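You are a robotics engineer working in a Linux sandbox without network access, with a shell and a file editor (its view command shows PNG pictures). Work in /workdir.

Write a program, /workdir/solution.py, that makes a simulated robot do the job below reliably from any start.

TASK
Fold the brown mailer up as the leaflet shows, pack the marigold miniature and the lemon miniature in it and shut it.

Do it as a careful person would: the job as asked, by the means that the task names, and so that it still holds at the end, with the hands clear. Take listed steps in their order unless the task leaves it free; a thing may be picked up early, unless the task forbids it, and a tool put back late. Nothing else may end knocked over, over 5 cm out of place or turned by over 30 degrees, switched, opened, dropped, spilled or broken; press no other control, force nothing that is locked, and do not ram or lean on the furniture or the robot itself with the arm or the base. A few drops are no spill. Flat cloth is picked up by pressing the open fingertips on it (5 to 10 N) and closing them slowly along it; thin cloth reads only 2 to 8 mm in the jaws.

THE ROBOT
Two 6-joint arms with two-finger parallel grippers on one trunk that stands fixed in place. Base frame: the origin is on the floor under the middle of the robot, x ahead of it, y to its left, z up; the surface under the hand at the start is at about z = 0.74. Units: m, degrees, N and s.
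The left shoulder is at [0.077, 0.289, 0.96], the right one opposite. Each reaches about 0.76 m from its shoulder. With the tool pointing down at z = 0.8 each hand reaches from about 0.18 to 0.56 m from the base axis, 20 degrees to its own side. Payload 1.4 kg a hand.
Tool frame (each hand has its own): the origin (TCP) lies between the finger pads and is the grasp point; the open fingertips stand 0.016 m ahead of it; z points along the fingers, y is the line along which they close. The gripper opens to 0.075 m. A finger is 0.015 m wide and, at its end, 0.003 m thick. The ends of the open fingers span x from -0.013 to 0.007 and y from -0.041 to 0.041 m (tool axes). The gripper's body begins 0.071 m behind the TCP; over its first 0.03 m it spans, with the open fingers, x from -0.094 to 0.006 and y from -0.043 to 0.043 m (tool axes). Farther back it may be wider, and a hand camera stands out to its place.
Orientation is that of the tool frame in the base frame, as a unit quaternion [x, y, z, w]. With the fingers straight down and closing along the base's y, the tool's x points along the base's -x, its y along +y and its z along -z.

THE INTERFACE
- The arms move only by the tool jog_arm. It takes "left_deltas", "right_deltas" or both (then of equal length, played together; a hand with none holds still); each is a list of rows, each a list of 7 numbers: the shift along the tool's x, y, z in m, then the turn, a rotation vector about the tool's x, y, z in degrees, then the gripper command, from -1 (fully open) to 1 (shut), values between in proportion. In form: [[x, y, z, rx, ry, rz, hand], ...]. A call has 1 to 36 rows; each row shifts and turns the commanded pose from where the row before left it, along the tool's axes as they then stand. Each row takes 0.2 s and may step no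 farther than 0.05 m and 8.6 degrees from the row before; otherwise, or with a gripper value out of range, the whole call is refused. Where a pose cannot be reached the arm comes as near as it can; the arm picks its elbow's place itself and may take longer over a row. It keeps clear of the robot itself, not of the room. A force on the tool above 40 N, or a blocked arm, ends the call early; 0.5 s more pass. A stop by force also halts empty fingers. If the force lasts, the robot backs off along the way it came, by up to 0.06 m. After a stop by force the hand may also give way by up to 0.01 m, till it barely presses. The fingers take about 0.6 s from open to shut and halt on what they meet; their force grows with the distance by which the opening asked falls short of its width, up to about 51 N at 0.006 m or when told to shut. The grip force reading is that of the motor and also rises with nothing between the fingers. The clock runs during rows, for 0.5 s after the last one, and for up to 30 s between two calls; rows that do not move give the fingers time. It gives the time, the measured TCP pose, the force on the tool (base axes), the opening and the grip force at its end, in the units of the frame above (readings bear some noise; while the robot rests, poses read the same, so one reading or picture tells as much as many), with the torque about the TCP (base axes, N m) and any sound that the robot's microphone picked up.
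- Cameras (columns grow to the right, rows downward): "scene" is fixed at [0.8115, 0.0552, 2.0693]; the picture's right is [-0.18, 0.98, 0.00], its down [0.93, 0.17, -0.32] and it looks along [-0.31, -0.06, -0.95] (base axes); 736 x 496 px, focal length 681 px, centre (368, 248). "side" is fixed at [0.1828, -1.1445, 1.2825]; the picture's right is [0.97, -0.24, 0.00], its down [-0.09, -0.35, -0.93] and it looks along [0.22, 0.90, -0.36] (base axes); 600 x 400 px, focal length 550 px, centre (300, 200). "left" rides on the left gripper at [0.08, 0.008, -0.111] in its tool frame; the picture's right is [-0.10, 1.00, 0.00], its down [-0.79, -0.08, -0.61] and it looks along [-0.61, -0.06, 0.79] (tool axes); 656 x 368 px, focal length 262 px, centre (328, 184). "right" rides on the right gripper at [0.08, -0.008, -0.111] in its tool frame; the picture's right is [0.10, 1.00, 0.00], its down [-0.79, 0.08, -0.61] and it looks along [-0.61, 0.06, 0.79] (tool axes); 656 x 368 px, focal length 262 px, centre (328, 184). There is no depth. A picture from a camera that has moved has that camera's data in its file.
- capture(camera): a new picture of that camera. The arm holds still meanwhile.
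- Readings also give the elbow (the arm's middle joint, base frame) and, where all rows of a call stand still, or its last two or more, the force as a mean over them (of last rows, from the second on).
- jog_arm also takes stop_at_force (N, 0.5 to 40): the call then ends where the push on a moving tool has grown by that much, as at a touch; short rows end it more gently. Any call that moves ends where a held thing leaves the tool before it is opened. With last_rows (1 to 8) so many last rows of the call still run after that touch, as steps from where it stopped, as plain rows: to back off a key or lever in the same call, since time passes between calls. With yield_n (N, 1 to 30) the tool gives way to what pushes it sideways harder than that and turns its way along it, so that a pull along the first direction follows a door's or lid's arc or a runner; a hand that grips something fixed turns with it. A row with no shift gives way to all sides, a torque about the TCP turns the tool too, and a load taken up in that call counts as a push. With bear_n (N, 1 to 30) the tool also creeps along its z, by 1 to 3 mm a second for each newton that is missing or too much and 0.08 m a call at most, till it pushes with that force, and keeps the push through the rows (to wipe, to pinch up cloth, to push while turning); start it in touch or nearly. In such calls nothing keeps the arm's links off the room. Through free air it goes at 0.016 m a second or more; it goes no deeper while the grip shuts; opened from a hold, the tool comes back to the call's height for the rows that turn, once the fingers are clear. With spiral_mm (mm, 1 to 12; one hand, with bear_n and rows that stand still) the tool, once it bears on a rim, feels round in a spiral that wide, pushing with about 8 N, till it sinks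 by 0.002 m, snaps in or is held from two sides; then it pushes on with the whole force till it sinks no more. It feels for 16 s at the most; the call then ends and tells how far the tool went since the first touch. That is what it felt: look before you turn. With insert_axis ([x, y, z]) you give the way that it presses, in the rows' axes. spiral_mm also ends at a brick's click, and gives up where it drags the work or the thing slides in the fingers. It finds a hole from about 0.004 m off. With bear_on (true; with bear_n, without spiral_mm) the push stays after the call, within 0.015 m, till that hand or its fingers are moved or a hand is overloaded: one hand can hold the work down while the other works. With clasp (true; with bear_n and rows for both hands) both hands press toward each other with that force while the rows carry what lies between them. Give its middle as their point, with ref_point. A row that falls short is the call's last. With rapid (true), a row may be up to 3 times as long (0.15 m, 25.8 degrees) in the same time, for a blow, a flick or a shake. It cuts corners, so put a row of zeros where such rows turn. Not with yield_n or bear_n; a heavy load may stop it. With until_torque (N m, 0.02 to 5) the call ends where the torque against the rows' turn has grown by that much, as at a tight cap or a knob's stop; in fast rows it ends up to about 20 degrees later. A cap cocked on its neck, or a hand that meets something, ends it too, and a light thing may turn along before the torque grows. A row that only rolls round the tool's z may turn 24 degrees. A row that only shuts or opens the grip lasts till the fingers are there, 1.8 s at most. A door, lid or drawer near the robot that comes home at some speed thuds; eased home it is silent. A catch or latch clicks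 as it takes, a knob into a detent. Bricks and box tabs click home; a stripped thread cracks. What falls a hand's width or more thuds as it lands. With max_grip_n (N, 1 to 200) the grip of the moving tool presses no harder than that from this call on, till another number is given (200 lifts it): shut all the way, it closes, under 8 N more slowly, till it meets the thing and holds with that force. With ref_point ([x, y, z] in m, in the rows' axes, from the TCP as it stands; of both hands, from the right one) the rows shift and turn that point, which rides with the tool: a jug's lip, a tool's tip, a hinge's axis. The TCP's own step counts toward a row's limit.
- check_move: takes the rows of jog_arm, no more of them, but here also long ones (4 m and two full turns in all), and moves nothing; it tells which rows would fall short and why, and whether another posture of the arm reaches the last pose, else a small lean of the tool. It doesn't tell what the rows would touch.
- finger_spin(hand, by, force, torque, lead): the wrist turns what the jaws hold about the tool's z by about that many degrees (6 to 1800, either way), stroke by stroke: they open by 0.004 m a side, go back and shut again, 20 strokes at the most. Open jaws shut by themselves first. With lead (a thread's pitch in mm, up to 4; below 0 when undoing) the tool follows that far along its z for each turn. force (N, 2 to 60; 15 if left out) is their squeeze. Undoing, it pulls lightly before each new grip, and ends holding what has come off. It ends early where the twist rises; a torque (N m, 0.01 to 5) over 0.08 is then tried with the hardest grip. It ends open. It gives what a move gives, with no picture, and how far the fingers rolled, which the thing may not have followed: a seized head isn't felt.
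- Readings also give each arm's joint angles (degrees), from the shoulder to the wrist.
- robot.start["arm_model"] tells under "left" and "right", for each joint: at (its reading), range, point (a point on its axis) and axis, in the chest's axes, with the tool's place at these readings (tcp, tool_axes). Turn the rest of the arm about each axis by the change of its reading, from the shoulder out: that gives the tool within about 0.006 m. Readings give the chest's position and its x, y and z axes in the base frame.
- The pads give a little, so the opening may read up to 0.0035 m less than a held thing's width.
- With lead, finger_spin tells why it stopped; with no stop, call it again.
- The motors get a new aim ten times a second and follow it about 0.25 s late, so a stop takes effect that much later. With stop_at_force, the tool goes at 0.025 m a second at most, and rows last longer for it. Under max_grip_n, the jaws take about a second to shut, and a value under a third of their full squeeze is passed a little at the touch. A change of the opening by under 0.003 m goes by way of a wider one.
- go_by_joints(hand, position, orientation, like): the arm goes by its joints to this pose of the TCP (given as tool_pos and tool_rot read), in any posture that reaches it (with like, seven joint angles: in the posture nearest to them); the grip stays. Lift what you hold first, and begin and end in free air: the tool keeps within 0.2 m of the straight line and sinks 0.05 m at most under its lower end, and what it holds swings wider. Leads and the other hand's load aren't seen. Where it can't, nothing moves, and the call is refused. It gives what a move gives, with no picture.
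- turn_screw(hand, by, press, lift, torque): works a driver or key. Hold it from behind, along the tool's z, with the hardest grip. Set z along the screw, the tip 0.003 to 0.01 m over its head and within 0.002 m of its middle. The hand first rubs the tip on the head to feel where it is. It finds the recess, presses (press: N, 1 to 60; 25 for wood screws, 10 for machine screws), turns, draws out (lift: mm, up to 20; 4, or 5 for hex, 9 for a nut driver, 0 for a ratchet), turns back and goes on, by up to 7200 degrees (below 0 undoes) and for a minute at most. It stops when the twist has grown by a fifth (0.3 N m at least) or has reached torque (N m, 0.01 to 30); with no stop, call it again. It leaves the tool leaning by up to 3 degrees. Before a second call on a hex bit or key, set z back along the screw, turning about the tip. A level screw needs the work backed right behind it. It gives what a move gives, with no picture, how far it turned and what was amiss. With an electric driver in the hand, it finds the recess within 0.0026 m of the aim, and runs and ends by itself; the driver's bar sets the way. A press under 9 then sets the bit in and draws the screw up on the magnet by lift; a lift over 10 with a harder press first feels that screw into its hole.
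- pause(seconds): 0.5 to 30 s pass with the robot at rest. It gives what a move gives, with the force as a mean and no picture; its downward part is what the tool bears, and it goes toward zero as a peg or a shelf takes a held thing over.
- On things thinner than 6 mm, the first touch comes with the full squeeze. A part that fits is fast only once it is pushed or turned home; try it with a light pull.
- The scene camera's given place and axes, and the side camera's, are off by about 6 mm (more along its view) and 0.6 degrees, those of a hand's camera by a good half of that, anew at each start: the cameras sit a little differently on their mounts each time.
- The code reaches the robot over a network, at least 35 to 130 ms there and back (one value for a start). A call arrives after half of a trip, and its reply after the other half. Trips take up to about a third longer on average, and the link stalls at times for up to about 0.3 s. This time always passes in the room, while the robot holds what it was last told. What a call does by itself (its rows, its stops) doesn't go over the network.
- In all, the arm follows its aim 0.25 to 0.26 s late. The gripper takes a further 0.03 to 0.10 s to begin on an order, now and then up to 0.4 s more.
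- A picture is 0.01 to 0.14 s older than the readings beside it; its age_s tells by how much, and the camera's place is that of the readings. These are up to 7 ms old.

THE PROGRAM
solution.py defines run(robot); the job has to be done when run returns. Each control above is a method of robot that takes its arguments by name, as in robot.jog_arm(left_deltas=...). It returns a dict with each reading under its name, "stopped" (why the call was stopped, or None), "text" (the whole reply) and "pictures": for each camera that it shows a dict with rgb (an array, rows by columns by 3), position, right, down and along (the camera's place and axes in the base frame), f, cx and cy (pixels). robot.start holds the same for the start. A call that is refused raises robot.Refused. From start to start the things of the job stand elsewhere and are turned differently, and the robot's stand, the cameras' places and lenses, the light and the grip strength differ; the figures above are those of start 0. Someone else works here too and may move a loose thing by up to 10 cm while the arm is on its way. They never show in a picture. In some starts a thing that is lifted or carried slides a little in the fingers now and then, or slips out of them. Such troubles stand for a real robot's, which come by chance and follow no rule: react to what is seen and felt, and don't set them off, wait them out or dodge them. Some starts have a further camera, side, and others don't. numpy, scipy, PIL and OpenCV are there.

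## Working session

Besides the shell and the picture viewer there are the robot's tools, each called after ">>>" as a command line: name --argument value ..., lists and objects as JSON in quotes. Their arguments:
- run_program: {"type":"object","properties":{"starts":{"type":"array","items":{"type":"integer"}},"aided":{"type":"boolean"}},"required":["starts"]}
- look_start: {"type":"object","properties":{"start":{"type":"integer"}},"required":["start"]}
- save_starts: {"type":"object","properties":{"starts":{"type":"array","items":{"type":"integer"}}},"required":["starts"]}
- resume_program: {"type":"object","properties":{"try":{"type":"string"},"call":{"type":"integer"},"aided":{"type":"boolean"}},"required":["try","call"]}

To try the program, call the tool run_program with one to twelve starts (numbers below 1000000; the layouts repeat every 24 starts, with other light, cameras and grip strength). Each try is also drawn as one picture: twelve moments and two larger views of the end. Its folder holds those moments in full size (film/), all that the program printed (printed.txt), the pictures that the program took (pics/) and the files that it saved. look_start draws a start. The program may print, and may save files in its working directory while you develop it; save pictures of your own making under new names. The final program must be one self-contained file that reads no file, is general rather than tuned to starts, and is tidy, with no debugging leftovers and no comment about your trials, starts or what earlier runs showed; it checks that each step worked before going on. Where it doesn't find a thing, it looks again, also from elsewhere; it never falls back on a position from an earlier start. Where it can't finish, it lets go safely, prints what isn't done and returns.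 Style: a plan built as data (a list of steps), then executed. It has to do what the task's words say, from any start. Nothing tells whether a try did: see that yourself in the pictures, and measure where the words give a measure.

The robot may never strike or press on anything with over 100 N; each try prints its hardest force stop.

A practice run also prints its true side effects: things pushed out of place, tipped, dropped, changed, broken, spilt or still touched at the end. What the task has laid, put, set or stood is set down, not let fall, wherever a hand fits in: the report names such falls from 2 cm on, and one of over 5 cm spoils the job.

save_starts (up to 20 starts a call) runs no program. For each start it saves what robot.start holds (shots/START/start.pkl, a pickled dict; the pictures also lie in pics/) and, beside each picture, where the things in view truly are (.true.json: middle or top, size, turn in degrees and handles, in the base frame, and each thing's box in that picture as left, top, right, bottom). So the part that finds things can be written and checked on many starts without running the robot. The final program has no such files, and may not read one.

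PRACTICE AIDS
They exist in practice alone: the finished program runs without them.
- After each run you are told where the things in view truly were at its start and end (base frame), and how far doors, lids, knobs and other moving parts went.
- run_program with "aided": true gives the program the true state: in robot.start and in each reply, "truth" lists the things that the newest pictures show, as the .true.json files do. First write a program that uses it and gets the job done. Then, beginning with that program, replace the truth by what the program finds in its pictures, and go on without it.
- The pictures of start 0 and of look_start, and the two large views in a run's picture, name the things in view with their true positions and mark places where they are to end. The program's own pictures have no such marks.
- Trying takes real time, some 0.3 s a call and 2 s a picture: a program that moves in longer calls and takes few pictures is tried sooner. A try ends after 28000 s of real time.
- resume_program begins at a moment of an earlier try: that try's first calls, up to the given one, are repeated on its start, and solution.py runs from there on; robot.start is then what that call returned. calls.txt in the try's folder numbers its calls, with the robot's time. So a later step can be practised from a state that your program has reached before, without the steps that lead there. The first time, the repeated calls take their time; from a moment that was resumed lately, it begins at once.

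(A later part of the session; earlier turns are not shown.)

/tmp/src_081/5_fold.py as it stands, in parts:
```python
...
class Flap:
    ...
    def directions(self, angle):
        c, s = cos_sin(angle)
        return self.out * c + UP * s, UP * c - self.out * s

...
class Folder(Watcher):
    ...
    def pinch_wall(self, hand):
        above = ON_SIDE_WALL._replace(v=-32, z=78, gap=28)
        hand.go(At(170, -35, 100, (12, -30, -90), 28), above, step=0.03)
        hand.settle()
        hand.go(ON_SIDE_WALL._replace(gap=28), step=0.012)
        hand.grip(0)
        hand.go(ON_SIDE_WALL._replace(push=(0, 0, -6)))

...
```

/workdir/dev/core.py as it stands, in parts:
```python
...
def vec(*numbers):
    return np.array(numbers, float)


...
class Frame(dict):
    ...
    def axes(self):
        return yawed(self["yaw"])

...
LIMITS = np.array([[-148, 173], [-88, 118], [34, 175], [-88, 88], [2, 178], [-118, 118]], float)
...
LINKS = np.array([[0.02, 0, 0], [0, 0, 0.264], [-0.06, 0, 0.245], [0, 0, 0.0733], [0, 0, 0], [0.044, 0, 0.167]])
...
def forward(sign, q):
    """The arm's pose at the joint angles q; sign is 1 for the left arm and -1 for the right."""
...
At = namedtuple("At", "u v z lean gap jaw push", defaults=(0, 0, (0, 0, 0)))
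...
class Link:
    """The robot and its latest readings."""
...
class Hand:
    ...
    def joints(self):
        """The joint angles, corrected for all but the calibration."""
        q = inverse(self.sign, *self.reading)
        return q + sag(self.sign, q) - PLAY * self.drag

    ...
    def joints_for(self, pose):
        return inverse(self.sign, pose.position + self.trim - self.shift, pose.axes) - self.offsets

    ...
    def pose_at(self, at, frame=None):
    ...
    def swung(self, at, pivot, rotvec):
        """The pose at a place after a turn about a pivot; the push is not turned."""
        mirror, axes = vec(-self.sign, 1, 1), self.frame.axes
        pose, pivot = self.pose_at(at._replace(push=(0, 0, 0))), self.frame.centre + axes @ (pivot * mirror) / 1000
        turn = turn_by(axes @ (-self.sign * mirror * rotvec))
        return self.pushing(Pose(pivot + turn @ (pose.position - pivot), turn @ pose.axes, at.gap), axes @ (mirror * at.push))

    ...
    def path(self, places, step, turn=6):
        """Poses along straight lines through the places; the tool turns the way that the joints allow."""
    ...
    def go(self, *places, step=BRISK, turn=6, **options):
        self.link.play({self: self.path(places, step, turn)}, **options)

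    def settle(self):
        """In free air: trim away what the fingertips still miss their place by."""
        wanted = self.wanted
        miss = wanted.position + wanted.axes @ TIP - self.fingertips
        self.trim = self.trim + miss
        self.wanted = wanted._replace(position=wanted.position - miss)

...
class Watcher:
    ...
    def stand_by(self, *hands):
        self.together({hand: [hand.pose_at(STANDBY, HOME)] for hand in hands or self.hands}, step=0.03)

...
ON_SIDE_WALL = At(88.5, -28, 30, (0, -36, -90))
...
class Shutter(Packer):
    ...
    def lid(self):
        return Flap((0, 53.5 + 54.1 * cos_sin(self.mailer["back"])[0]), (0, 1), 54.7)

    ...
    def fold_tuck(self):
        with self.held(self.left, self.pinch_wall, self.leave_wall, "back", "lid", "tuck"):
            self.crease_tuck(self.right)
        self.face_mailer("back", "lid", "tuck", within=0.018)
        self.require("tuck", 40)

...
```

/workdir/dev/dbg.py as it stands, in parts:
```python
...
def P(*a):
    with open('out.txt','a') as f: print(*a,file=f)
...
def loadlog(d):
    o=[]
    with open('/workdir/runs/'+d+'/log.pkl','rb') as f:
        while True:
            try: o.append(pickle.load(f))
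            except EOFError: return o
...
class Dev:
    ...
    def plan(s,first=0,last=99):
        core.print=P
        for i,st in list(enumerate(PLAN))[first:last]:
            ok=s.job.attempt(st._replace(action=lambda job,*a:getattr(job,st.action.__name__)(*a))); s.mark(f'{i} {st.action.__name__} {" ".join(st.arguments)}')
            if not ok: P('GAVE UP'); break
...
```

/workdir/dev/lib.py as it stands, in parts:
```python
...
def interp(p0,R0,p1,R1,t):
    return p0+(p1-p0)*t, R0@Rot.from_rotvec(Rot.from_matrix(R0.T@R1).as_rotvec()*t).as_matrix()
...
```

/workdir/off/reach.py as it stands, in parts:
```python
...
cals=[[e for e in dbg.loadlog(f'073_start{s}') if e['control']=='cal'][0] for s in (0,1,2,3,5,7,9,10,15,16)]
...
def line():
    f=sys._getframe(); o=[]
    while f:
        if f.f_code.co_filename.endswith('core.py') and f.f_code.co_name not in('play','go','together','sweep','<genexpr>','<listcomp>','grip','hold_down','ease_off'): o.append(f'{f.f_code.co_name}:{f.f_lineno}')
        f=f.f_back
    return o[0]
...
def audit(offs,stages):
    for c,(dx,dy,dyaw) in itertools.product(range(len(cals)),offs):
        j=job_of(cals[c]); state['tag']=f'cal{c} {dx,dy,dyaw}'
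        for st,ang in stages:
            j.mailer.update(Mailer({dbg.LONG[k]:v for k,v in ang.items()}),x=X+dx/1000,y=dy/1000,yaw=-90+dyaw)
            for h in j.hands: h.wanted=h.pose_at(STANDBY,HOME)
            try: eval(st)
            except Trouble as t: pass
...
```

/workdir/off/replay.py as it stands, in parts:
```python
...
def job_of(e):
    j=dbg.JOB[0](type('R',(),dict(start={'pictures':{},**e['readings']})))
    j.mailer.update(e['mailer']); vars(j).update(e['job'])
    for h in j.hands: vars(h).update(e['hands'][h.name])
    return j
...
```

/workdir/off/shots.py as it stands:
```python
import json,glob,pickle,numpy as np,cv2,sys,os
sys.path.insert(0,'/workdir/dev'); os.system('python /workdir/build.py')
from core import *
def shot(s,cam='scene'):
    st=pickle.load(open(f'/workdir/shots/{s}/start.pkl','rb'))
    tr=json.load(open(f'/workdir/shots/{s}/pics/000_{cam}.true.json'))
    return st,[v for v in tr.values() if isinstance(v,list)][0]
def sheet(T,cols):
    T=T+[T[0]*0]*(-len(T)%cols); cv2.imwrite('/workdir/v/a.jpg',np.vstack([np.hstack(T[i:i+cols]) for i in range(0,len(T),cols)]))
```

View /workdir/v/b.jpg

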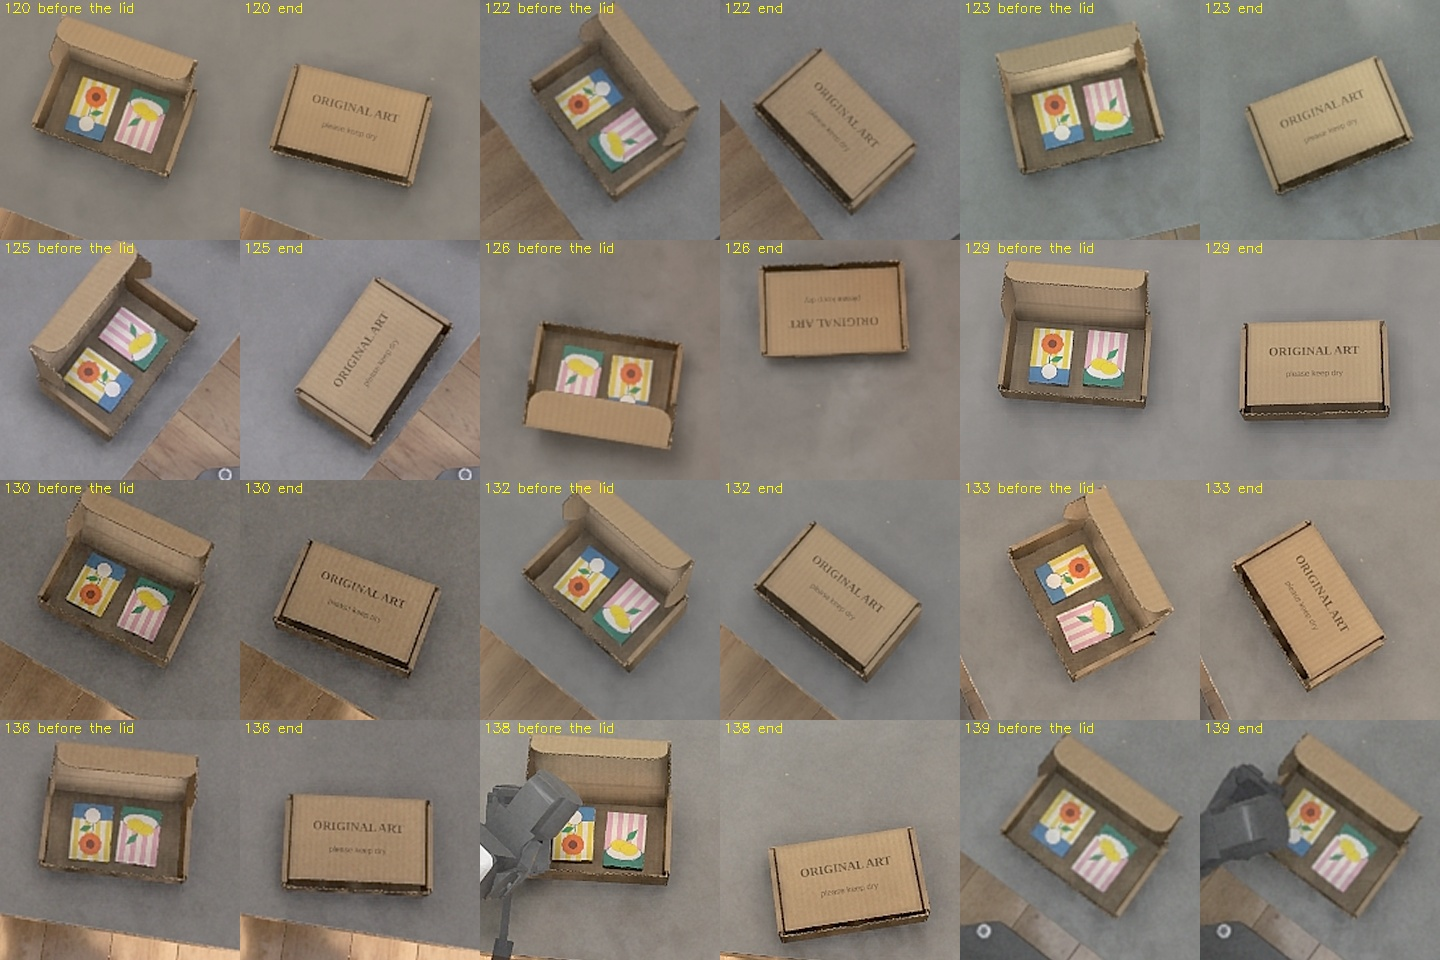

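```bash
cd /workdir; cat > off/tuckcalls.py <<'E'
import glob,re
for d in sorted(glob.glob('/workdir/runs/081_start*')+glob.glob('/workdir/runs/078_start*')):
    L=[l.split() for l in open(d+'/calls.txt') if l[0].isdigit()]; t=[float(l[1]) for l in L]; k=[l[3] for l in L]
    for i in range(len(L)*3//4,len(L)-6):
        if k[i]=='pause' and 4.3<t[i]-t[i-1]<5.1 and 3.2<t[i-1]-t[i-2]<6.5 and k[i-5]=='capture': print(d[-12:],L[i][0],[round(t[j]-t[j-1],1) for j in range(i-4,i+7)])
E
python off/tuckcalls.py; cat > off/tuckm.py <<'E'
import sys; sys.argv=['x','0.415','(0,0)','5']; sys.path.insert(0,'/workdir/off')
import reach; from reach import *
def play(self,paths,**k):
    for h,poses in paths.items():
        if 'crease_tuck' in line():
            print(line(),h.name)
            for p in poses:
                q=h.joints_for(p); print('   ',np.round(q),'m %.1f'%min((q-LIMITS[:,0]).min(),(LIMITS[:,1]-q).min()),np.round(p.position,3),'wrist',np.round(p.position-p.axes@LINKS[5],3))
        h.wanted=poses[-1]; h.gap=poses[-1].gap
Link.play=play; del cals[1:]
audit([(0,0,0)],[('j.fold_tuck()',dict(B=86))])
E
python off/tuckm.py | tail -42; grep -l "out of reach" runs/0[5-7]*/out.txt | head -20; grep -h "out of reach" runs/0[5-7]*/out.txt | cut -c1-330 | sort | uniq | head -12
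```

```text
078_start100 499 [4.6, 1.4, 1.6, 4.2, 4.6, 1.8, 1.6, 4.6, 0.7, 1.6, 2.2]
078_start103 526 [4.5, 1.6, 1.9, 4.2, 4.6, 1.8, 1.7, 4.8, 0.8, 1.6, 2.4]
078_start104 562 [4.6, 1.7, 1.8, 4.3, 4.6, 1.8, 1.6, 4.8, 0.8, 1.6, 2.3]
078_start107 573 [4.8, 1.6, 1.5, 4.3, 4.6, 1.7, 1.6, 4.6, 0.7, 1.6, 2.2]
078_start110 566 [4.8, 1.6, 1.7, 4.2, 4.5, 1.8, 1.5, 4.7, 0.8, 1.5, 2.1]
078_start111 598 [4.7, 1.6, 1.8, 4.2, 4.6, 1.9, 1.6, 4.7, 0.8, 1.6, 2.2]
078_start116 527 [4.6, 1.6, 1.8, 4.1, 4.6, 1.7, 1.6, 4.5, 0.8, 1.6, 2.1]
078_start117 534 [4.7, 1.5, 1.6, 4.2, 4.5, 1.8, 1.5, 4.6, 0.7, 1.6, 2.2]
078_start119 536 [4.8, 1.6, 1.6, 4.2, 4.6, 1.8, 1.6, 4.6, 0.9, 1.6, 2.2]
/078_start97 546 [4.7, 1.3, 1.6, 4.2, 4.5, 1.7, 1.6, 4.6, 0.7, 1.6, 2.1]
/078_start98 549 [4.5, 1.6, 1.7, 4.2, 4.7, 1.9, 1.6, 4.9, 0.8, 1.6, 2.3]
081_start120 520 [5.1, 1.4, 1.8, 4.3, 4.6, 1.8, 1.7, 4.6, 0.8, 1.6, 2.4]
081_start122 525 [5.0, 1.5, 1.8, 4.3, 4.6, 1.8, 1.6, 4.7, 0.8, 1.6, 2.5]
081_start123 548 [5.1, 1.3, 1.6, 4.2, 4.5, 1.8, 1.6, 4.5, 1.0, 1.6, 2.1]
081_start125 495 [4.8, 1.6, 1.8, 4.4, 4.5, 1.8, 1.8, 4.6, 0.8, 1.6, 2.2]
081_start126 536 [4.7, 1.4, 1.9, 4.3, 4.6, 2.0, 1.6, 4.7, 0.8, 1.7, 2.3]
081_start129 565 [4.9, 1.6, 1.6, 4.2, 4.5, 1.8, 1.6, 4.6, 0.8, 1.6, 2.1]
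081_start130 513 [4.9, 1.4, 1.7, 4.2, 4.6, 1.7, 1.6, 4.6, 0.8, 1.6, 2.3]
081_start132 542 [4.7, 1.4, 1.6, 4.2, 4.5, 1.8, 1.6, 4.5, 0.8, 1.6, 2.1]
081_start133 530 [4.9, 1.6, 1.9, 4.2, 4.6, 2.3, 1.6, 4.6, 0.9, 1.6, 2.2]
081_start136 583 [5.0, 1.7, 1.8, 4.3, 4.6, 1.8, 1.6, 4.7, 0.9, 1.6, 2.4]
081_start138 562 [4.9, 1.6, 1.8, 4.3, 4.6, 1.4, 1.6, 2.4, 5.8, 0.8, 1.6]
081_start138 597 [5.0, 1.4, 1.6, 4.2, 4.6, 1.8, 1.6, 4.7, 0.8, 1.6, 2.2]
081_start139 604 [4.8, 1.6, 1.9, 4.2, 4.6, 1.2, 1.7, 2.4, 6.0, 0.9, 1.6]
081_start139 639 [5.0, 1.7, 1.6, 4.2, 4.6, 1.3, 1.4, 2.4, 6.3, 0.8, 1.6]
081_start139 674 [5.2, 1.4, 1.7, 4.2, 4.6, 1.3, 1.4, 2.4, 6.1, 0.9, 1.6]
081_start139 709 [5.1, 1.4, 1.8, 4.3, 4.6, 1.2, 1.5, 2.4, 5.8, 0.9, 1.6]
    [ 36.  11. 129. -17.  88. -64.] m 45.9 [ 0.473 -0.049  0.926] wrist [ 0.346 -0.099  1.032]
    [ 37.  11. 132. -24.  90. -66.] m 42.5 [ 0.473 -0.049  0.923] wrist [ 0.339 -0.1    1.02 ]
    [ 37.  13. 136. -32.  92. -67.] m 39.4 [ 0.473 -0.049  0.92 ] wrist [ 0.333 -0.1    1.008]
    [ 38.  15. 138. -40.  93. -69.] m 36.7 [ 0.473 -0.049  0.917] wrist [ 0.327 -0.1    0.995]
    [ 39.  17. 141. -48.  95. -72.] m 34.4 [ 0.473 -0.05   0.914] wrist [ 0.322 -0.1    0.982]
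    [ 39.  21. 142. -56.  96. -74.] m 31.8 [ 0.474 -0.05   0.91 ] wrist [ 0.319 -0.1    0.968]
    [ 39.  25. 144. -65.  97. -76.] m 23.3 [ 0.474 -0.05   0.907] wrist [ 0.316 -0.1    0.953]
    [ 39.  30. 144. -73.  98. -79.] m 14.7 [ 0.476 -0.05   0.903] wrist [ 0.314 -0.1    0.939]
    [ 40.  35. 144. -82.  98. -81.] m 6.4 [ 0.477 -0.05   0.899] wrist [ 0.313 -0.1    0.924]
crease_tuck:1571 right
    [ 41.  30. 146. -76.  99. -79.] m 12.3 [ 0.466 -0.049  0.903] wrist [ 0.304 -0.1    0.937]
    [ 42.  24. 147. -69.  99. -77.] m 18.8 [ 0.455 -0.048  0.907] wrist [ 0.296 -0.1    0.95 ]
    [ 42.  19. 147. -59.  98. -74.] m 28.1 [ 0.451 -0.048  0.91 ] wrist [ 0.295 -0.1    0.965]
    [ 42.  14. 146. -50.  97. -71.] m 29.4 [ 0.446 -0.048  0.914] wrist [ 0.295 -0.1    0.981]
    [ 42.  11. 144. -40.  96. -68.] m 31.3 [ 0.442 -0.048  0.916] wrist [ 0.297 -0.1    0.995]
    [ 41.   8. 141. -31.  94. -66.] m 33.7 [ 0.438 -0.048  0.919] wrist [ 0.3   -0.1    1.009]
crease_tuck:1572 right
    [ 41.   8. 141. -31.  94. -66.] m 33.7 [ 0.438 -0.048  0.919] wrist [ 0.3   -0.1    1.009]
    [ 41.   8. 141. -31.  94. -66.] m 33.7 [ 0.438 -0.048  0.919] wrist [ 0.3   -0.1    1.009]
    [ 41.   8. 141. -31.  94. -66.] m 33.7 [ 0.438 -0.048  0.919] wrist [ 0.3   -0.1    1.009]
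    [ 41.   8. 141. -31.  94. -66.] m 33.7 [ 0.438 -0.048  0.919] wrist [ 0.3   -0.1    1.009]
crease_tuck:1573 right
    [ 42.   1. 145. -29.  95. -66.] m 29.7 [ 0.42  -0.062  0.931] wrist [ 0.282 -0.113  1.02 ]
    [ 42.  -7. 149. -25.  95. -65.] m 26.4 [ 0.402 -0.076  0.942] wrist [ 0.264 -0.127  1.032]
    [ 40.  -8. 147. -19.  93. -62.] m 28.4 [ 0.402 -0.082  0.941] wrist [ 0.269 -0.131  1.04 ]
    [ 39.  -8. 144. -13.  92. -59.] m 30.6 [ 0.402 -0.087  0.94 ] wrist [ 0.275 -0.135  1.047]
    [ 37.  -9. 142.  -8.  90. -56.] m 32.9 [ 0.402 -0.093  0.939] wrist [ 0.282 -0.139  1.054]
    [ 35.  -9. 140.  -3.  88. -54.] m 35.3 [ 0.402 -0.099  0.938] wrist [ 0.289 -0.144  1.061]
    [ 34.  -8. 137.   1.  86. -51.] m 37.8 [ 0.402 -0.105  0.937] wrist [ 0.297 -0.149  1.067]
    [ 32.  -8. 135.   6.  84. -48.] m 40.3 [ 0.402 -0.11   0.936] wrist [ 0.305 -0.154  1.072]
    [ 30.  -7. 132.  10.  82. -45.] m 42.8 [ 0.402 -0.116  0.935] wrist [ 0.314 -0.159  1.077]
    [ 28.  -6. 130.  14.  79. -42.] m 45.4 [ 0.402 -0.122  0.934] wrist [ 0.323 -0.165  1.081]
    [ 26.  -4. 127.  18.  77. -39.] m 47.9 [ 0.402 -0.128  0.933] wrist [ 0.332 -0.172  1.084]
    [ 24.  -3. 125.  21.  75. -37.] m 50.3 [ 0.402 -0.133  0.931] wrist [ 0.342 -0.179  1.087]
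    [ 22.  -1. 122.  25.  73. -34.] m 52.8 [ 0.402 -0.139  0.93 ] wrist [ 0.351 -0.187  1.088]
    [ 19.   1. 120.  28.  70. -31.] m 55.1 [ 0.402 -0.145  0.929] wrist [ 0.361 -0.195  1.089]
    [ 17.   2. 118.  31.  68. -29.] m 57.1 [ 0.402 -0.15   0.928] wrist [ 0.37  -0.204  1.089]
    [ 15.   4. 115.  34.  66. -26.] m 54.2 [ 0.402 -0.156  0.927] wrist [ 0.38  -0.214  1.088]
    [ 13.   6. 113.  37.  64. -23.] m 51.4 [ 0.402 -0.162  0.926] wrist [ 0.388 -0.224  1.087]
    [ 11.   8. 111.  39.  62. -21.] m 48.7 [ 0.402 -0.168  0.925] wrist [ 0.397 -0.235  1.084]
    [  9.  10. 109.  42.  59. -18.] m 46.2 [ 0.402 -0.173  0.924] wrist [ 0.404 -0.246  1.08 ]
    [  6.  12. 108.  44.  57. -16.] m 43.9 [ 0.402 -0.179  0.923] wrist [ 0.412 -0.258  1.076]
runs/056_start0/out.txt
runs/056_start12/out.txt
runs/073_start1/out.txt
runs/073_start15/out.txt
runs/073_start2/out.txt
runs/074_start43/out.txt
   >> ["left hand out of reach, approached as far as the arm can: row 18 (row 18: the arm would meet the robot's body; short by 0.009 m and 1.0 degrees)"]
   >> ['left hand out of reach, approached as far as the arm can: row 10 (row 10: joint 4 at its end (1 is at the shoulder); short by 0.033 m and 4.0 degrees)']
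   >> ['left hand out of reach, approached as far as the arm can: row 11 (row 11: joint 4 at its end (1 is at the shoulder); short by 0.007 m and 1.0 degrees)']
   >> ['left hand out of reach, approached as far as the arm can: row 11 (row 11: joint 4 at its end (1 is at the shoulder); short by 0.012 m and 1.0 degrees)']
   >> ['left hand out of reach, approached as far as the arm can: row 2 (row 2: the arm would meet the other arm; short by 0.013 m and 0.0 degrees)', 'right hand out of reach, approached as far as the arm can: row 2 (row 2: the arm would meet the other arm; short by
   >> ['left hand out of reach, approached as far as the arm can: row 2 (row 2: the arm would meet the other arm; short by 0.013 m and 0.0 degrees)']
   >> ['right hand out of reach, approached as far as the arm can: row 11 (row 11: joint 4 at its end (1 is at the shoulder); short by 0.011 m and 1.0 degrees)']
   >> ['right hand out of reach, approached as far as the arm can: row 11 (row 11: joint 4 at its end (1 is at the shoulder); short by 0.014 m and 2.0 degrees)']
   >> ['right hand out of reach, approached as far as the arm can: row 3 (row 3: the arm would meet the other arm; short by 0.009 m and 5.0 degrees)']
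TROUBLE a pose was out of reach
Trouble in trying to fold the left ears in: a pose was out of reach
Trouble in trying to fold the right ears in: a pose was out of reach
```

```bash
cd /workdir; grep -n "def pinch_wall" -A22 src/5_fold.py; cat > solution.py <<'E'
import sys; sys.path.insert(0,'/workdir/dev')
from dbg import *
@guard
def run(robot):
    d=Dev(robot,truth=False); d.plan(0,1); j=d.job; h=j.right; j.left.check_pinch=lambda:0
    for dx in (0.004,-0.006,-0.016,-0.03):
      j.mailer.update(x=0.415+dx,y=0,yaw=-90,back=84,lid=0,lying=0); lid=j.lid()
      def holding(angle, bend, gap=0, back=0, force=0):
            crease = lid.hinge + 104.5 * lid.directions(angle)[0]
            pinch = At(*crease + vec(40 + 0.55 * back, 0, 23 + 0.85 * back), (32, 0, 0), gap, push=(0, force, 0))
            return h.swung(pinch, crease, (angle + bend - 90, 0, 0))
      if dx>0:
        j.stand_by(); j.pinch_wall(j.left); h.go(At(170, -10, 200, (25, -10, -30), 0), holding(84, 14), step=0.03); h.settle()
      for tag,rows in (('old',((80, 85), (86, 70), (92, 55))),('new',((69, 88), (74, 72), (84, 58)))):
        try:
            P('==',dx,tag); h.go(*(holding(np.interp(bend, (20, 103), (84, 68)), bend, force=2) for bend in np.linspace(55, 103, 5)), turn=5)
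            P('== back'); h.go(*(holding(*r) for r in rows)); h.go(holding(*rows[-1],0,50))
        except Trouble as t: P('== TROUBLE',t); h.go(holding(74,50))
    h.go(At(170, -10, 170, (35, -10, -60), 30), step=0.03)
E
```

```text
198:    def pinch_wall(self, hand):
199-        above = ON_SIDE_WALL._replace(v=-32, z=78, gap=28)
200-        hand.go(At(170, -35, 100, (12, -30, -90), 28), above, step=0.03)
201-        hand.settle()
202-        hand.go(ON_SIDE_WALL._replace(gap=28), step=0.012)
203-        hand.grip(0)
204-        hand.go(ON_SIDE_WALL._replace(push=(0, 0, -6)))
205-
206-    def leave_wall(self, hand):
207-        hand.go(ON_SIDE_WALL)
208-        hand.grip(28)
209-        hand.go(ON_SIDE_WALL._replace(v=-32, z=78, gap=28), At(170, -35, 100, (12, -30, -90), 28))
210-
211-    def fetch_by_front(self):
212-        hold = At(24, -54 - 20 * cos_sin(self.mailer["front"])[0], 32, (0, 3, 0))
213-        hand = max(self.hands, key=lambda hand: hand.margin(hold))
214-        hand.go(At(170, -85, 105, (15, -10, -10), 70), hold._replace(z=90, gap=70), step=0.03)
215-        hand.settle()
216-        hand.go(hold._replace(gap=70), step=0.012)
217-        hand.grip(0)
218-        hand.check_pinch()
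219-        self.carry_home(hand, hold._replace(v=-54))
220-
```

>>> run_program --starts '[139,138]' --aided true

```text
start 139: the program ran to its end; ended at 82 s after 45 calls; force stops 0; side effects: none; picture: runs/082_start139/film.png
truly, at the start (base frame, m): brown mailer middle [0.451, 0.051, 0.741], turned -64.0 degrees; marigold miniature middle [0.521, 0.352, 0.748], turned -50.0 degrees; brown mailer inside top [0.454, 0.053, 0.742], turned -64.0 degrees; lemon miniature middle [0.446, -0.192, 0.748], turned 53.0 degrees; brown mailer front wall middle [0.379, 0.016, 0.741], turned to 0.0 degrees (shut 90.0, open 0.0); brown mailer right front ear middle [0.429, -0.084, 0.741], turned to -0.0 degrees (shut 90.0, open 0.0); brown mailer left front ear middle [0.331, 0.117, 0.741], turned to -0.0 degrees (shut 90.0, open 0.0); brown mailer right outer wall middle [0.502, -0.055, 0.741], turned to -0.0 degrees (shut 90.0, open 0.0); brown mailer left outer wall middle [0.399, 0.157, 0.741], turned to -0.0 degrees (shut 90.0, open 0.0); brown mailer right wall top middle [0.515, -0.082, 0.741], turned to 0.0 degrees (shut 90.0, open 0.0); brown mailer left wall top middle [0.386, 0.183, 0.741], turned to 0.0 degrees (shut 90.0, open 0.0); brown mailer right inner wall middle [0.528, -0.108, 0.741], turned to 0.0 degrees (shut 90.0, open 0.0); brown mailer left inner wall middle [0.374, 0.209, 0.741], turned to 0.0 degrees (shut 90.0, open 0.0); brown mailer back wall middle [0.523, 0.086, 0.741], turned to -0.0 degrees (shut 90.0, open 0.0); brown mailer right back ear middle [0.571, -0.015, 0.741], turned to 0.0 degrees (shut 90.0, open 0.0); brown mailer left back ear middle [0.473, 0.186, 0.741], turned to 0.0 degrees (shut 90.0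, open 0.0)
truly, at the end (base frame, m): brown mailer middle [0.451, 0.051, 0.741], turned -64.0 degrees; marigold miniature middle [0.521, 0.352, 0.748], turned -50.0 degrees; brown mailer inside top [0.454, 0.053, 0.742], turned -64.0 degrees; lemon miniature middle [0.446, -0.192, 0.748], turned 53.0 degrees; brown mailer left inner wall middle [0.374, 0.209, 0.741], turned to 0.0 degrees (shut 90.0, open 0.0); brown mailer left wall top middle [0.386, 0.183, 0.741], turned to 0.0 degrees (shut 90.0, open 0.0); brown mailer left outer wall middle [0.399, 0.157, 0.741], turned to -0.0 degrees (shut 90.0, open 0.0); brown mailer left back ear middle [0.473, 0.186, 0.741], turned to 0.0 degrees (shut 90.0, open 0.0); brown mailer left front ear middle [0.331, 0.117, 0.741], turned to -0.0 degrees (shut 90.0, open 0.0); brown mailer right front ear middle [0.429, -0.084, 0.741], turned to -0.0 degrees (shut 90.0, open 0.0); brown mailer left lid wing middle [0.551, 0.214, 0.741], turned to 0.0 degrees (shut 90.0, open 0.0); brown mailer right inner wall middle [0.528, -0.108, 0.741], turned to 0.0 degrees (shut 90.0, open 0.0); brown mailer right wall top middle [0.515, -0.082, 0.741], turned to 0.0 degrees (shut 90.0, open 0.0); brown mailer back wall middle [0.523, 0.086, 0.741], turned to -0.0 degrees (shut 90.0, open 0.0); brown mailer right outer wall middle [0.502, -0.055, 0.741], turned to -0.0 degrees (shut 90.0, open 0.0); brown mailer front wall middle [0.379, 0.016, 0.741], turned to 0.0 degrees (shut 90.0, open 0.0)
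truly, parts that move: brown mailer front wall turns from 90 (shut) to 0 (open) degrees: 0 at the start, 0 to 0 on the way, 0 at the end; brown mailer right front ear turns from 90 (shut) to 0 (open) degrees: -0 at the start, -0 to -0 on the way, -0 at the end; brown mailer left front ear turns from 90 (shut) to 0 (open) degrees: -0 at the start, -0 to -0 on the way, -0 at the end; brown mailer right outer wall turns from 90 (shut) to 0 (open) degrees: -0 at the start, -0 to -0 on the way, -0 at the end; brown mailer left outer wall turns from 90 (shut) to 0 (open) degrees: -0 at the start, -0 to -0 on the way, -0 at the end; brown mailer right wall top turns from 90 (shut) to 0 (open) degrees: 0 at the start, 0 to 0 on the way, 0 at the end; brown mailer left wall top turns from 90 (shut) to 0 (open) degrees: 0 at the start, 0 to 0 on the way, 0 at the end; brown mailer right inner wall turns from 90 (shut) to 0 (open) degrees: 0 at the start, 0 to 0 on the way, 0 at the end

start 138: the program ran to its end; ended at 80 s after 45 calls; force stops 0; side effects: none; picture: runs/082_start138/film.png
truly, at the start (base frame, m): brown mailer middle [0.392, 0.077, 0.741], turned -71.0 degrees; marigold miniature middle [0.538, 0.344, 0.748], turned 82.0 degrees; brown mailer inside top [0.396, 0.078, 0.742], turned -71.0 degrees; lemon miniature middle [0.5, -0.182, 0.748], turned -153.0 degrees; brown mailer left inner wall middle [0.334, 0.243, 0.741], turned to 0.0 degrees (shut 90.0, open 0.0); brown mailer left wall top middle [0.344, 0.216, 0.741], turned to 0.0 degrees (shut 90.0, open 0.0); brown mailer left outer wall middle [0.353, 0.188, 0.741], turned to -0.0 degrees (shut 90.0, open 0.0); brown mailer right inner wall middle [0.45, -0.089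, 0.741], turned to 0.0 degrees (shut 90.0, open 0.0); brown mailer right front ear middle [0.355, -0.055, 0.741], turned to -0.0 degrees (shut 90.0, open 0.0); brown mailer left front ear middle [0.281, 0.156, 0.741], turned to -0.0 degrees (shut 90.0, open 0.0); brown mailer left back ear middle [0.43, 0.208, 0.741], turned to 0.0 degrees (shut 90.0, open 0.0); brown mailer right wall top middle [0.441, -0.062, 0.741], turned to 0.0 degrees (shut 90.0, open 0.0)
truly, at the end (base frame, m): brown mailer middle [0.392, 0.077, 0.741], turned -71.0 degrees; marigold miniature middle [0.538, 0.344, 0.748], turned 82.0 degrees; brown mailer inside top [0.396, 0.078, 0.742], turned -71.0 degrees; lemon miniature middle [0.5, -0.182, 0.748], turned -153.0 degrees; brown mailer left wall top middle [0.344, 0.216, 0.741], turned to 0.0 degrees (shut 90.0, open 0.0); brown mailer left outer wall middle [0.353, 0.188, 0.741], turned to -0.0 degrees (shut 90.0, open 0.0); brown mailer left back ear middle [0.43, 0.208, 0.741], turned to 0.0 degrees (shut 90.0, open 0.0); brown mailer left inner wall middle [0.334, 0.243, 0.741], turned to 0.0 degrees (shut 90.0, open 0.0); brown mailer left front ear middle [0.281, 0.156, 0.741], turned to -0.0 degrees (shut 90.0, open 0.0); brown mailer left lid wing middle [0.511, 0.227, 0.741], turned to 0.0 degrees (shut 90.0, open 0.0); brown mailer back wall middle [0.468, 0.104, 0.741], turned to -0.0 degrees (shut 90.0, open 0.0); brown mailer right inner wall middle [0.45, -0.089, 0.741], turned to 0.0 degrees (shut 90.0, open 0.0); brown mailer right wall top middle [0.441, -0.062, 0.741], turned to 0.0 degrees (shut 90.0, open 0.0); brown mailer right front ear middle [0.355, -0.055, 0.741], turned to -0.0 degrees (shut 90.0, open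 0.0); brown mailer front wall middle [0.317, 0.051, 0.741], turned to 0.0 degrees (shut 90.0, open 0.0); brown mailer lid middle [0.543, 0.13, 0.741], turned to -0.0 degrees (shut 90.0, open 0.0)
truly, parts that move: brown mailer left inner wall turns from 90 (shut) to 0 (open) degrees: 0 at the start, 0 to 0 on the way, 0 at the end; brown mailer left wall top turns from 90 (shut) to 0 (open) degrees: 0 at the start, 0 to 0 on the way, 0 at the end; brown mailer left outer wall turns from 90 (shut) to 0 (open) degrees: -0 at the start, -0 to -0 on the way, -0 at the end; brown mailer right inner wall turns from 90 (shut) to 0 (open) degrees: 0 at the start, 0 to 0 on the way, 0 at the end; brown mailer right front ear turns from 90 (shut) to 0 (open) degrees: -0 at the start, -0 to -0 on the way, -0 at the end; brown mailer left front ear turns from 90 (shut) to 0 (open) degrees: -0 at the start, -0 to -0 on the way, -0 at the end; brown mailer left back ear turns from 90 (shut) to 0 (open) degrees: 0 at the start, 0 to 0 on the way, 0 at the end; brown mailer right wall top turns from 90 (shut) to 0 (open) degrees: 0 at the start, 0 to 0 on the way, 0 at the end
```

```bash
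cd /workdir; for s in 139 138; do echo "--- $s"; sed -n '/gauge/,$p' runs/082_start$s/out.txt | cut -c1-300 | grep -E "==|TROUBLE|STOP|CRASH|>>|right \[|Error" ; done
```

```text
--- 139
 right [0.2 0.1 0.  0.5 0.2 1.7] [ 4.1  0.4 -1.6] [-0.2  0.5 -1.6] [0.1 0.1 0. ]
== [44] 0 calibrate_all  (0.448 0.052 -64)  m(-237 198 8 y14 t0) l(218 -109 8 y117 t0) real 96s
CRASH Traceback (most recent call last):
AttributeError: Can't get local object 'run.<locals>.<lambda>'
--- 138
 right [-0.2 -0.  -0.4  0.1  0.9 -1.8] [ 7.4  3.3 -1.6] [ 0.7  4.8 -1.2] [ 0.1  0.6 -0.1]
== [44] 0 calibrate_all  (0.399 0.076 -71)  m(-208 219 8 y153 t0) l(277 12 8 y-82 t0) real 96s
CRASH Traceback (most recent call last):
AttributeError: Can't get local object 'run.<locals>.<lambda>'
```

```bash
cd /workdir; sed -i 's/; j.left.check_pinch=lambda:0//' solution.py; cat off/crop.py | head -30; ls runs/081_start138/pics | grep -c png; tail -162 runs/081_start138/calls.txt | tr '\n' ';' | sed 's/ s / /g; s/jog_arm/j/g; s/capture/c/g'; ls runs/081_start138/pics | grep "scene.png" | tail -22 | tr '\n' ' '
```

```text
"crop.py run cam first last [half mm] [cols]: pictures of a run, cut round the mailer"
import sys,glob,json,cv2,numpy as np
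run,cam,a,b=sys.argv[1],sys.argv[2],int(sys.argv[3]),int(sys.argv[4]); half=float(sys.argv[5]) if len(sys.argv)>5 else 140; cols=int(sys.argv[6]) if len(sys.argv)>6 else 4; T=[]
for f in sorted(glob.glob(f'/workdir/runs/{run}/pics/*.png')):
    n=int(f.split('/')[-1].split('_')[0])
    if a<=n<=b and any(c in f.split('/')[-1] for c in cam.split(',')):
        j=json.load(open(f[:-3]+'json')); j=j.get('camera',j) if isinstance(j.get('camera'),dict) else j
        R=np.array([j[k] for k in('right','down','along')]); l=R@(np.array([0.415,0,0.79])-j['position']); c=l[:2]/l[2]*j['f']+[j['cx'],j['cy']]; k=200/(half/1000/l[2]*j['f'])
        i=cv2.warpAffine(cv2.imread(f),np.array([[k,0,200-k*c[0]],[0,k,200-k*c[1]]]),(400,400),flags=cv2.INTER_CUBIC); i=(255*(i/255)**0.7).astype('u1'); cv2.putText(i,f.split('/')[-1][:-4],(3,12),0,0.45,(0,255,255)); T.append(i)
T=T[:16]; T+=[T[0]*0]*(-len(T)%cols); cv2.imwrite('/workdir/v/a.jpg',np.vstack([np.hstack(T[i:i+cols]) for i in range(0,len(T),cols)]))
202
558 881.2 j;559 882.8 j;560 884.6 j;561 888.9 j;562 893.5 pause;563 894.9 j;564 896.5 j;565 898.9 j;566 904.7 j;567 905.5 j;568 907.1 j;569 909.3 j;570 910.7 j;571 913.3 j;572 915.1 j;573 916.5 j;574 917.3 j;575 918.2 j;576 919.9 j;577 919.9 c;578 920.0 c;579 920.1 c;580 920.2 c;581 925.0 j;582 925.1 c;583 925.2 c;584 925.3 c;585 925.4 c;586 930.4 j;587 931.8 j;588 933.4 j;589 934.4 j;590 934.5 c;591 934.6 c;592 934.9 c;593 939.9 j;594 941.3 j;595 942.9 j;596 947.1 j;597 951.7 pause;598 953.5 j;599 955.1 j;600 959.8 j;601 960.6 j;602 962.2 j;603 964.4 j;604 966.5 j;605 966.6 c;606 966.7 c;607 966.8 c;608 966.9 c;609 971.8 j;610 973.4 j;611 974.2 j;612 975.2 j;613 976.0 j;614 976.9 j;615 977.7 j;616 978.5 j;617 979.3 j;618 980.9 j;619 981.0 c;620 981.1 c;621 981.2 c;622 986.5 j;623 988.3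 j;624 992.7 j;625 998.3 pause;626 1000.5 j;627 1003.3 j;628 1005.1 j;629 1008.7 j;630 1011.5 j;631 1011.6 c;632 1011.7 c;633 1011.9 c;634 1012.0 c;635 1016.5 j;636 1017.9 j;637 1018.8 j;638 1019.8 j;639 1020.6 j;640 1021.4 j;641 1023.2 j;642 1023.2 c;643 1023.4 c;644 1023.5 c;645 1029.0 j;646 1030.8 j;647 1035.0 j;648 1038.7 j;649 1039.7 j;650 1042.1 j;651 1045.1 j;652 1048.7 pause;653 1050.7 j;654 1051.7 j;655 1055.1 j;656 1056.9 j;657 1060.5 j;658 1063.5 j;659 1063.7 c;660 1063.9 c;661 1064.0 c;662 1064.1 c;663 1066.9 j;664 1069.6 j;665 1070.6 j;666 1072.0 j;667 1074.4 j;668 1075.7 j;669 1077.4 j;670 1077.5 c;671 1077.6 c;672 1077.7 c;673 1077.8 c;674 1084.4 j;675 1085.9 j;676 1086.7 j;677 1087.8 j;678 1088.7 j;679 1089.5 j;680 1090.3 j;681 1092.1 j;682 1092.2 c;683 1092.3 c;684 1092.4 c;685 1098.2 j;686 1099.8 j;687 1103.0 j;688 1106.8 j;689 1109.2 j;690 1111.6 j;691 1115.2 pause;692 1117.2 j;693 1120.6 j;694 1122.4 j;695 1126.0 j;696 1129.2 j;697 1129.3 c;698 1129.4 c;699 1129.5 c;700 1129.6 c;701 1134.7 j;702 1137.7 j;703 1138.7 j;704 1145.3 pause;705 1147.3 j;706 1150.5 j;707 1153.8 j;708 1159.3 pause;709 1159.4 c;710 1159.5 c;711 1159.7 c;712 1159.8 c;713 1161.8 j;714 1164.3 j;715 1165.5 j;716 1166.9 j;717 1169.3 j;718 1170.5 j;719 1172.1 j;490_scene.png 503_scene.png 519_scene.png 527_scene.png 539_scene.png 551_scene.png 559_scene.png 571_scene.png 583_scene.png 591_scene.png 613_scene.png 618_scene.png 626_scene.png 641_scene.png 655_scene.png 667_scene.png 678_scene.png 695_scene.png 706_scene.png 718_scene.png 733_scene.png 745_scene.png 
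```

>>> run_program --starts '[139]' --aided true

```text
start 139: the program ran to its end; ended at 111 s after 59 calls; force stops 0; side effects: none; picture: runs/083_start139/film.png
truly, at the start (base frame, m): brown mailer middle [0.451, 0.051, 0.741], turned -64.0 degrees; marigold miniature middle [0.521, 0.352, 0.748], turned -50.0 degrees; brown mailer inside top [0.454, 0.053, 0.742], turned -64.0 degrees; lemon miniature middle [0.446, -0.192, 0.748], turned 53.0 degrees; brown mailer front wall middle [0.379, 0.016, 0.741], turned to 0.0 degrees (shut 90.0, open 0.0); brown mailer right front ear middle [0.429, -0.084, 0.741], turned to -0.0 degrees (shut 90.0, open 0.0); brown mailer left front ear middle [0.331, 0.117, 0.741], turned to -0.0 degrees (shut 90.0, open 0.0); brown mailer right outer wall middle [0.502, -0.055, 0.741], turned to -0.0 degrees (shut 90.0, open 0.0); brown mailer left outer wall middle [0.399, 0.157, 0.741], turned to -0.0 degrees (shut 90.0, open 0.0); brown mailer right wall top middle [0.515, -0.082, 0.741], turned to 0.0 degrees (shut 90.0, open 0.0); brown mailer left wall top middle [0.386, 0.183, 0.741], turned to 0.0 degrees (shut 90.0, open 0.0); brown mailer right inner wall middle [0.528, -0.108, 0.741], turned to 0.0 degrees (shut 90.0, open 0.0); brown mailer left inner wall middle [0.374, 0.209, 0.741], turned to 0.0 degrees (shut 90.0, open 0.0); brown mailer back wall middle [0.523, 0.086, 0.741], turned to -0.0 degrees (shut 90.0, open 0.0); brown mailer right back ear middle [0.571, -0.015, 0.741], turned to 0.0 degrees (shut 90.0, open 0.0); brown mailer left back ear middle [0.473, 0.186, 0.741], turned to 0.0 degrees (shut 90.0, open 0.0)
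truly, at the end (base frame, m): brown mailer middle [0.451, 0.051, 0.741], turned -64.0 degrees; marigold miniature middle [0.521, 0.352, 0.748], turned -50.0 degrees; brown mailer inside top [0.454, 0.053, 0.742], turned -64.0 degrees; lemon miniature middle [0.446, -0.192, 0.748], turned 53.0 degrees; brown mailer left front ear middle [0.331, 0.117, 0.741], turned to -0.0 degrees (shut 90.0, open 0.0); brown mailer left outer wall middle [0.399, 0.157, 0.741], turned to -0.0 degrees (shut 90.0, open 0.0); brown mailer front wall middle [0.379, 0.016, 0.741], turned to 0.0 degrees (shut 90.0, open 0.0); brown mailer left wall top middle [0.386, 0.183, 0.741], turned to 0.0 degrees (shut 90.0, open 0.0); brown mailer left inner wall middle [0.374, 0.209, 0.741], turned to 0.0 degrees (shut 90.0, open 0.0); brown mailer left back ear middle [0.473, 0.186, 0.741], turned to 0.0 degrees (shut 90.0, open 0.0); brown mailer back wall middle [0.523, 0.086, 0.741], turned to -0.0 degrees (shut 90.0, open 0.0); brown mailer right front ear middle [0.429, -0.084, 0.741], turned to -0.0 degrees (shut 90.0, open 0.0); brown mailer right outer wall middle [0.502, -0.055, 0.741], turned to -0.0 degrees (shut 90.0, open 0.0); brown mailer right wall top middle [0.515, -0.082, 0.741], turned to 0.0 degrees (shut 90.0, open 0.0); brown mailer right inner wall middle [0.528, -0.108, 0.741], turned to 0.0 degrees (shut 90.0, open 0.0); brown mailer right back ear middle [0.571, -0.015, 0.741], turned to 0.0 degrees (shut 90.0, open 0.0)
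truly, parts that move: brown mailer front wall turns from 90 (shut) to 0 (open) degrees: 0 at the start, 0 to 0 on the way, 0 at the end; brown mailer right front ear turns from 90 (shut) to 0 (open) degrees: -0 at the start, -0 to -0 on the way, -0 at the end; brown mailer left front ear turns from 90 (shut) to 0 (open) degrees: -0 at the start, -0 to -0 on the way, -0 at the end; brown mailer right outer wall turns from 90 (shut) to 0 (open) degrees: -0 at the start, -0 to -0 on the way, -0 at the end; brown mailer left outer wall turns from 90 (shut) to 0 (open) degrees: -0 at the start, -0 to -0 on the way, -0 at the end; brown mailer right wall top turns from 90 (shut) to 0 (open) degrees: 0 at the start, 0 to 0 on the way, 0 at the end; brown mailer left wall top turns from 90 (shut) to 0 (open) degrees: 0 at the start, 0 to 0 on the way, 0 at the end; brown mailer right inner wall turns from 90 (shut) to 0 (open) degrees: 0 at the start, 0 to 0 on the way, 0 at the end
```

```bash
cd /workdir; for s in 139; do echo "--- $s"; sed -n '/gauge/,$p' runs/083_start$s/out.txt | cut -c1-300 | grep -E "==|TROUBLE|STOP|CRASH|>>|right \[|Error" ; done
```

```text
--- 139
 right [ 0.2  0.1 -0.   0.5  0.2  1.7] [ 4.   0.1 -1.6] [-0.4  0.4 -1.5] [0.1 0.1 0. ]
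== [44] 0 calibrate_all  (0.448 0.052 -64)  m(-237 198 8 y14 t0) l(218 -109 8 y117 t0) real 116s
== 0.004 old
== back
   >> ['right hand out of reach, approached as far as the arm can: row 4 (row 4: the arm would meet the other arm; short by 0.004 m and 3.0 degrees)']
== TROUBLE a pose was out of reach
== 0.004 new
== back
   >> ['right hand out of reach, approached as far as the arm can: row 6 (row 6: the arm would meet the other arm; short by 0.003 m and 1.0 degrees)']
== TROUBLE a pose was out of reach
== -0.006 old
== back
   >> ['right hand out of reach, approached as far as the arm can: row 4 (row 4: the arm would meet the other arm; short by 0.006 m and 5.0 degrees)']
== TROUBLE a pose was out of reach
   >> ['right hand out of reach, approached as far as the arm can: row 1 (row 1: the arm would meet the other arm; short by 0.006 m and 6.0 degrees)']
TROUBLE a pose was out of reach
```

```bash
cd /workdir; grep -n "^ON_SIDE_WALL\|^INSIDE" src/*.py; cat > off/armgap.py <<'E'
import sys; sys.path.insert(0,'/workdir/off')
from replay import *
c=[e for e in dbg.loadlog('083_start139') if e['control']=='cal'][0]
j=job_of(c); j.mailer.update(x=0.419,y=0,yaw=-90,back=84,lid=0,lying=0); lid=j.lid(); h=j.right
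def holding(angle, bend, gap=0, back=0, force=0,u=40,lean=32):
    crease = lid.hinge + 104.5 * lid.directions(angle)[0]
    pinch = At(*crease + vec(u + 0.55 * back, 0, 23 + 0.85 * back), (lean, 0, 0), gap, push=(0, force, 0))
    return h.swung(pinch, crease, (angle + bend - 90, 0, 0))
def pts(hand,p):
    a=forward(hand.sign,hand.joints_for(hand.pose_at(p))); J=[*a.joints[1:5],a.position-a.axes[:,2]*0.071,a.position]
    return J,np.array([x+(y-x)*t for x,y in zip(J,J[1:]) for t in np.linspace(0,1,10,endpoint=False)]+[a.position])
JL,L=pts(j.left,ON_SIDE_WALL._replace(push=(0,0,-6))); print(np.round(np.array(JL)*1000))
for r in ((84,14),(84,20),(77,55),(72,80),(68,103),(80,85),(86,70),(84,58),(92,55),(92,55,0,25),(92,55,0,50)):
    J,R=pts(h,holding(*r)); D=np.linalg.norm(L[:,None]-R,axis=2); i,k=np.unravel_index(D.argmin(),D.shape); print(r,round(1000*D.min()),i/10,k/10,np.round(np.array(J)[2:]*1000).tolist())
E
python off/armgap.py; grep -E "crease_tuck|run|pinch_wall" runs/083_start139/out.txt | tail -14 | cut -c1-200; python off/crop.py 081_start138 scene,side 583 745 170 4
```

```text
src/5_fold.py:31:INSIDE = (42, -7, (12, -32, -90))
src/5_fold.py:33:ON_SIDE_WALL = At(88.5, -28, 30, (0, -36, -90))
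[[  75.  286.  960.]
 [ 153.  214. 1202.]
 [ 273.  103. 1010.]
 [ 299.   79.  946.]
 [ 323.   83.  843.]
 [ 367.   84.  787.]]
(84, 14) 220 3.4 5.0 [[433.0, -114.0, 1168.0], [458.0, -101.0, 1101.0], [475.0, -87.0, 997.0], [484.0, -49.0, 938.0]]
(84, 20) 217 3.4 5.0 [[407.0, -117.0, 1161.0], [437.0, -101.0, 1097.0], [465.0, -87.0, 996.0], [480.0, -49.0, 938.0]]
(77, 55) 210 3.0 3.5 [[316.0, -132.0, 1095.0], [364.0, -101.0, 1049.0], [435.0, -87.0, 973.0], [476.0, -49.0, 929.0]]
(72, 80) 187 3.0 3.2 [[275.0, -141.0, 1020.0], [329.0, -101.0, 991.0], [423.0, -87.0, 944.0], [476.0, -49.0, 917.0]]
(68, 103) 180 3.2 3.1 [[258.0, -146.0, 935.0], [315.0, -101.0, 926.0], [419.0, -87.0, 912.0], [478.0, -49.0, 903.0]]
(80, 85) 178 3.0 3.2 [[243.0, -147.0, 968.0], [298.0, -101.0, 953.0], [400.0, -87.0, 928.0], [458.0, -49.0, 913.0]]
(86, 70) 179 3.0 3.4 [[245.0, -145.0, 1008.0], [298.0, -101.0, 984.0], [395.0, -87.0, 943.0], [450.0, -49.0, 919.0]]
(84, 58) 192 3.0 3.5 [[277.0, -138.0, 1063.0], [327.0, -101.0, 1025.0], [411.0, -87.0, 963.0], [459.0, -49.0, 926.0]]
(92, 55) 183 3.0 3.5 [[252.0, -142.0, 1045.0], [302.0, -101.0, 1012.0], [391.0, -87.0, 956.0], [442.0, -49.0, 924.0]]
(92, 55, 0, 25) 186 3.3 5.0 [[234.0, -156.0, 1056.0], [284.0, -114.0, 1023.0], [373.0, -100.0, 968.0], [424.0, -63.0, 936.0]]
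(92, 55, 0, 50) 187 3.2 5.0 [[216.0, -170.0, 1068.0], [267.0, -128.0, 1035.0], [355.0, -114.0, 979.0], [406.0, -76.0, 947.0]]
[46 85s] pinch_wall:  box(-52 29 26 t0) l(88 -36 76.4) F(3 -2 0) o27.9
[47 86s] pinch_wall:  box(-52 29 26 t0) l(92 -25 30.8) F(2 -3 2) o27.9
[48 88s] grip<pinch_wall:  box(-52 29 26 t0) l(91 -23 31.3) F(2 -3 2)
[49 89s] pinch_wall:  box(-52 29 26 t0) l(95 -33 25.2) F(1 -2 2)
```

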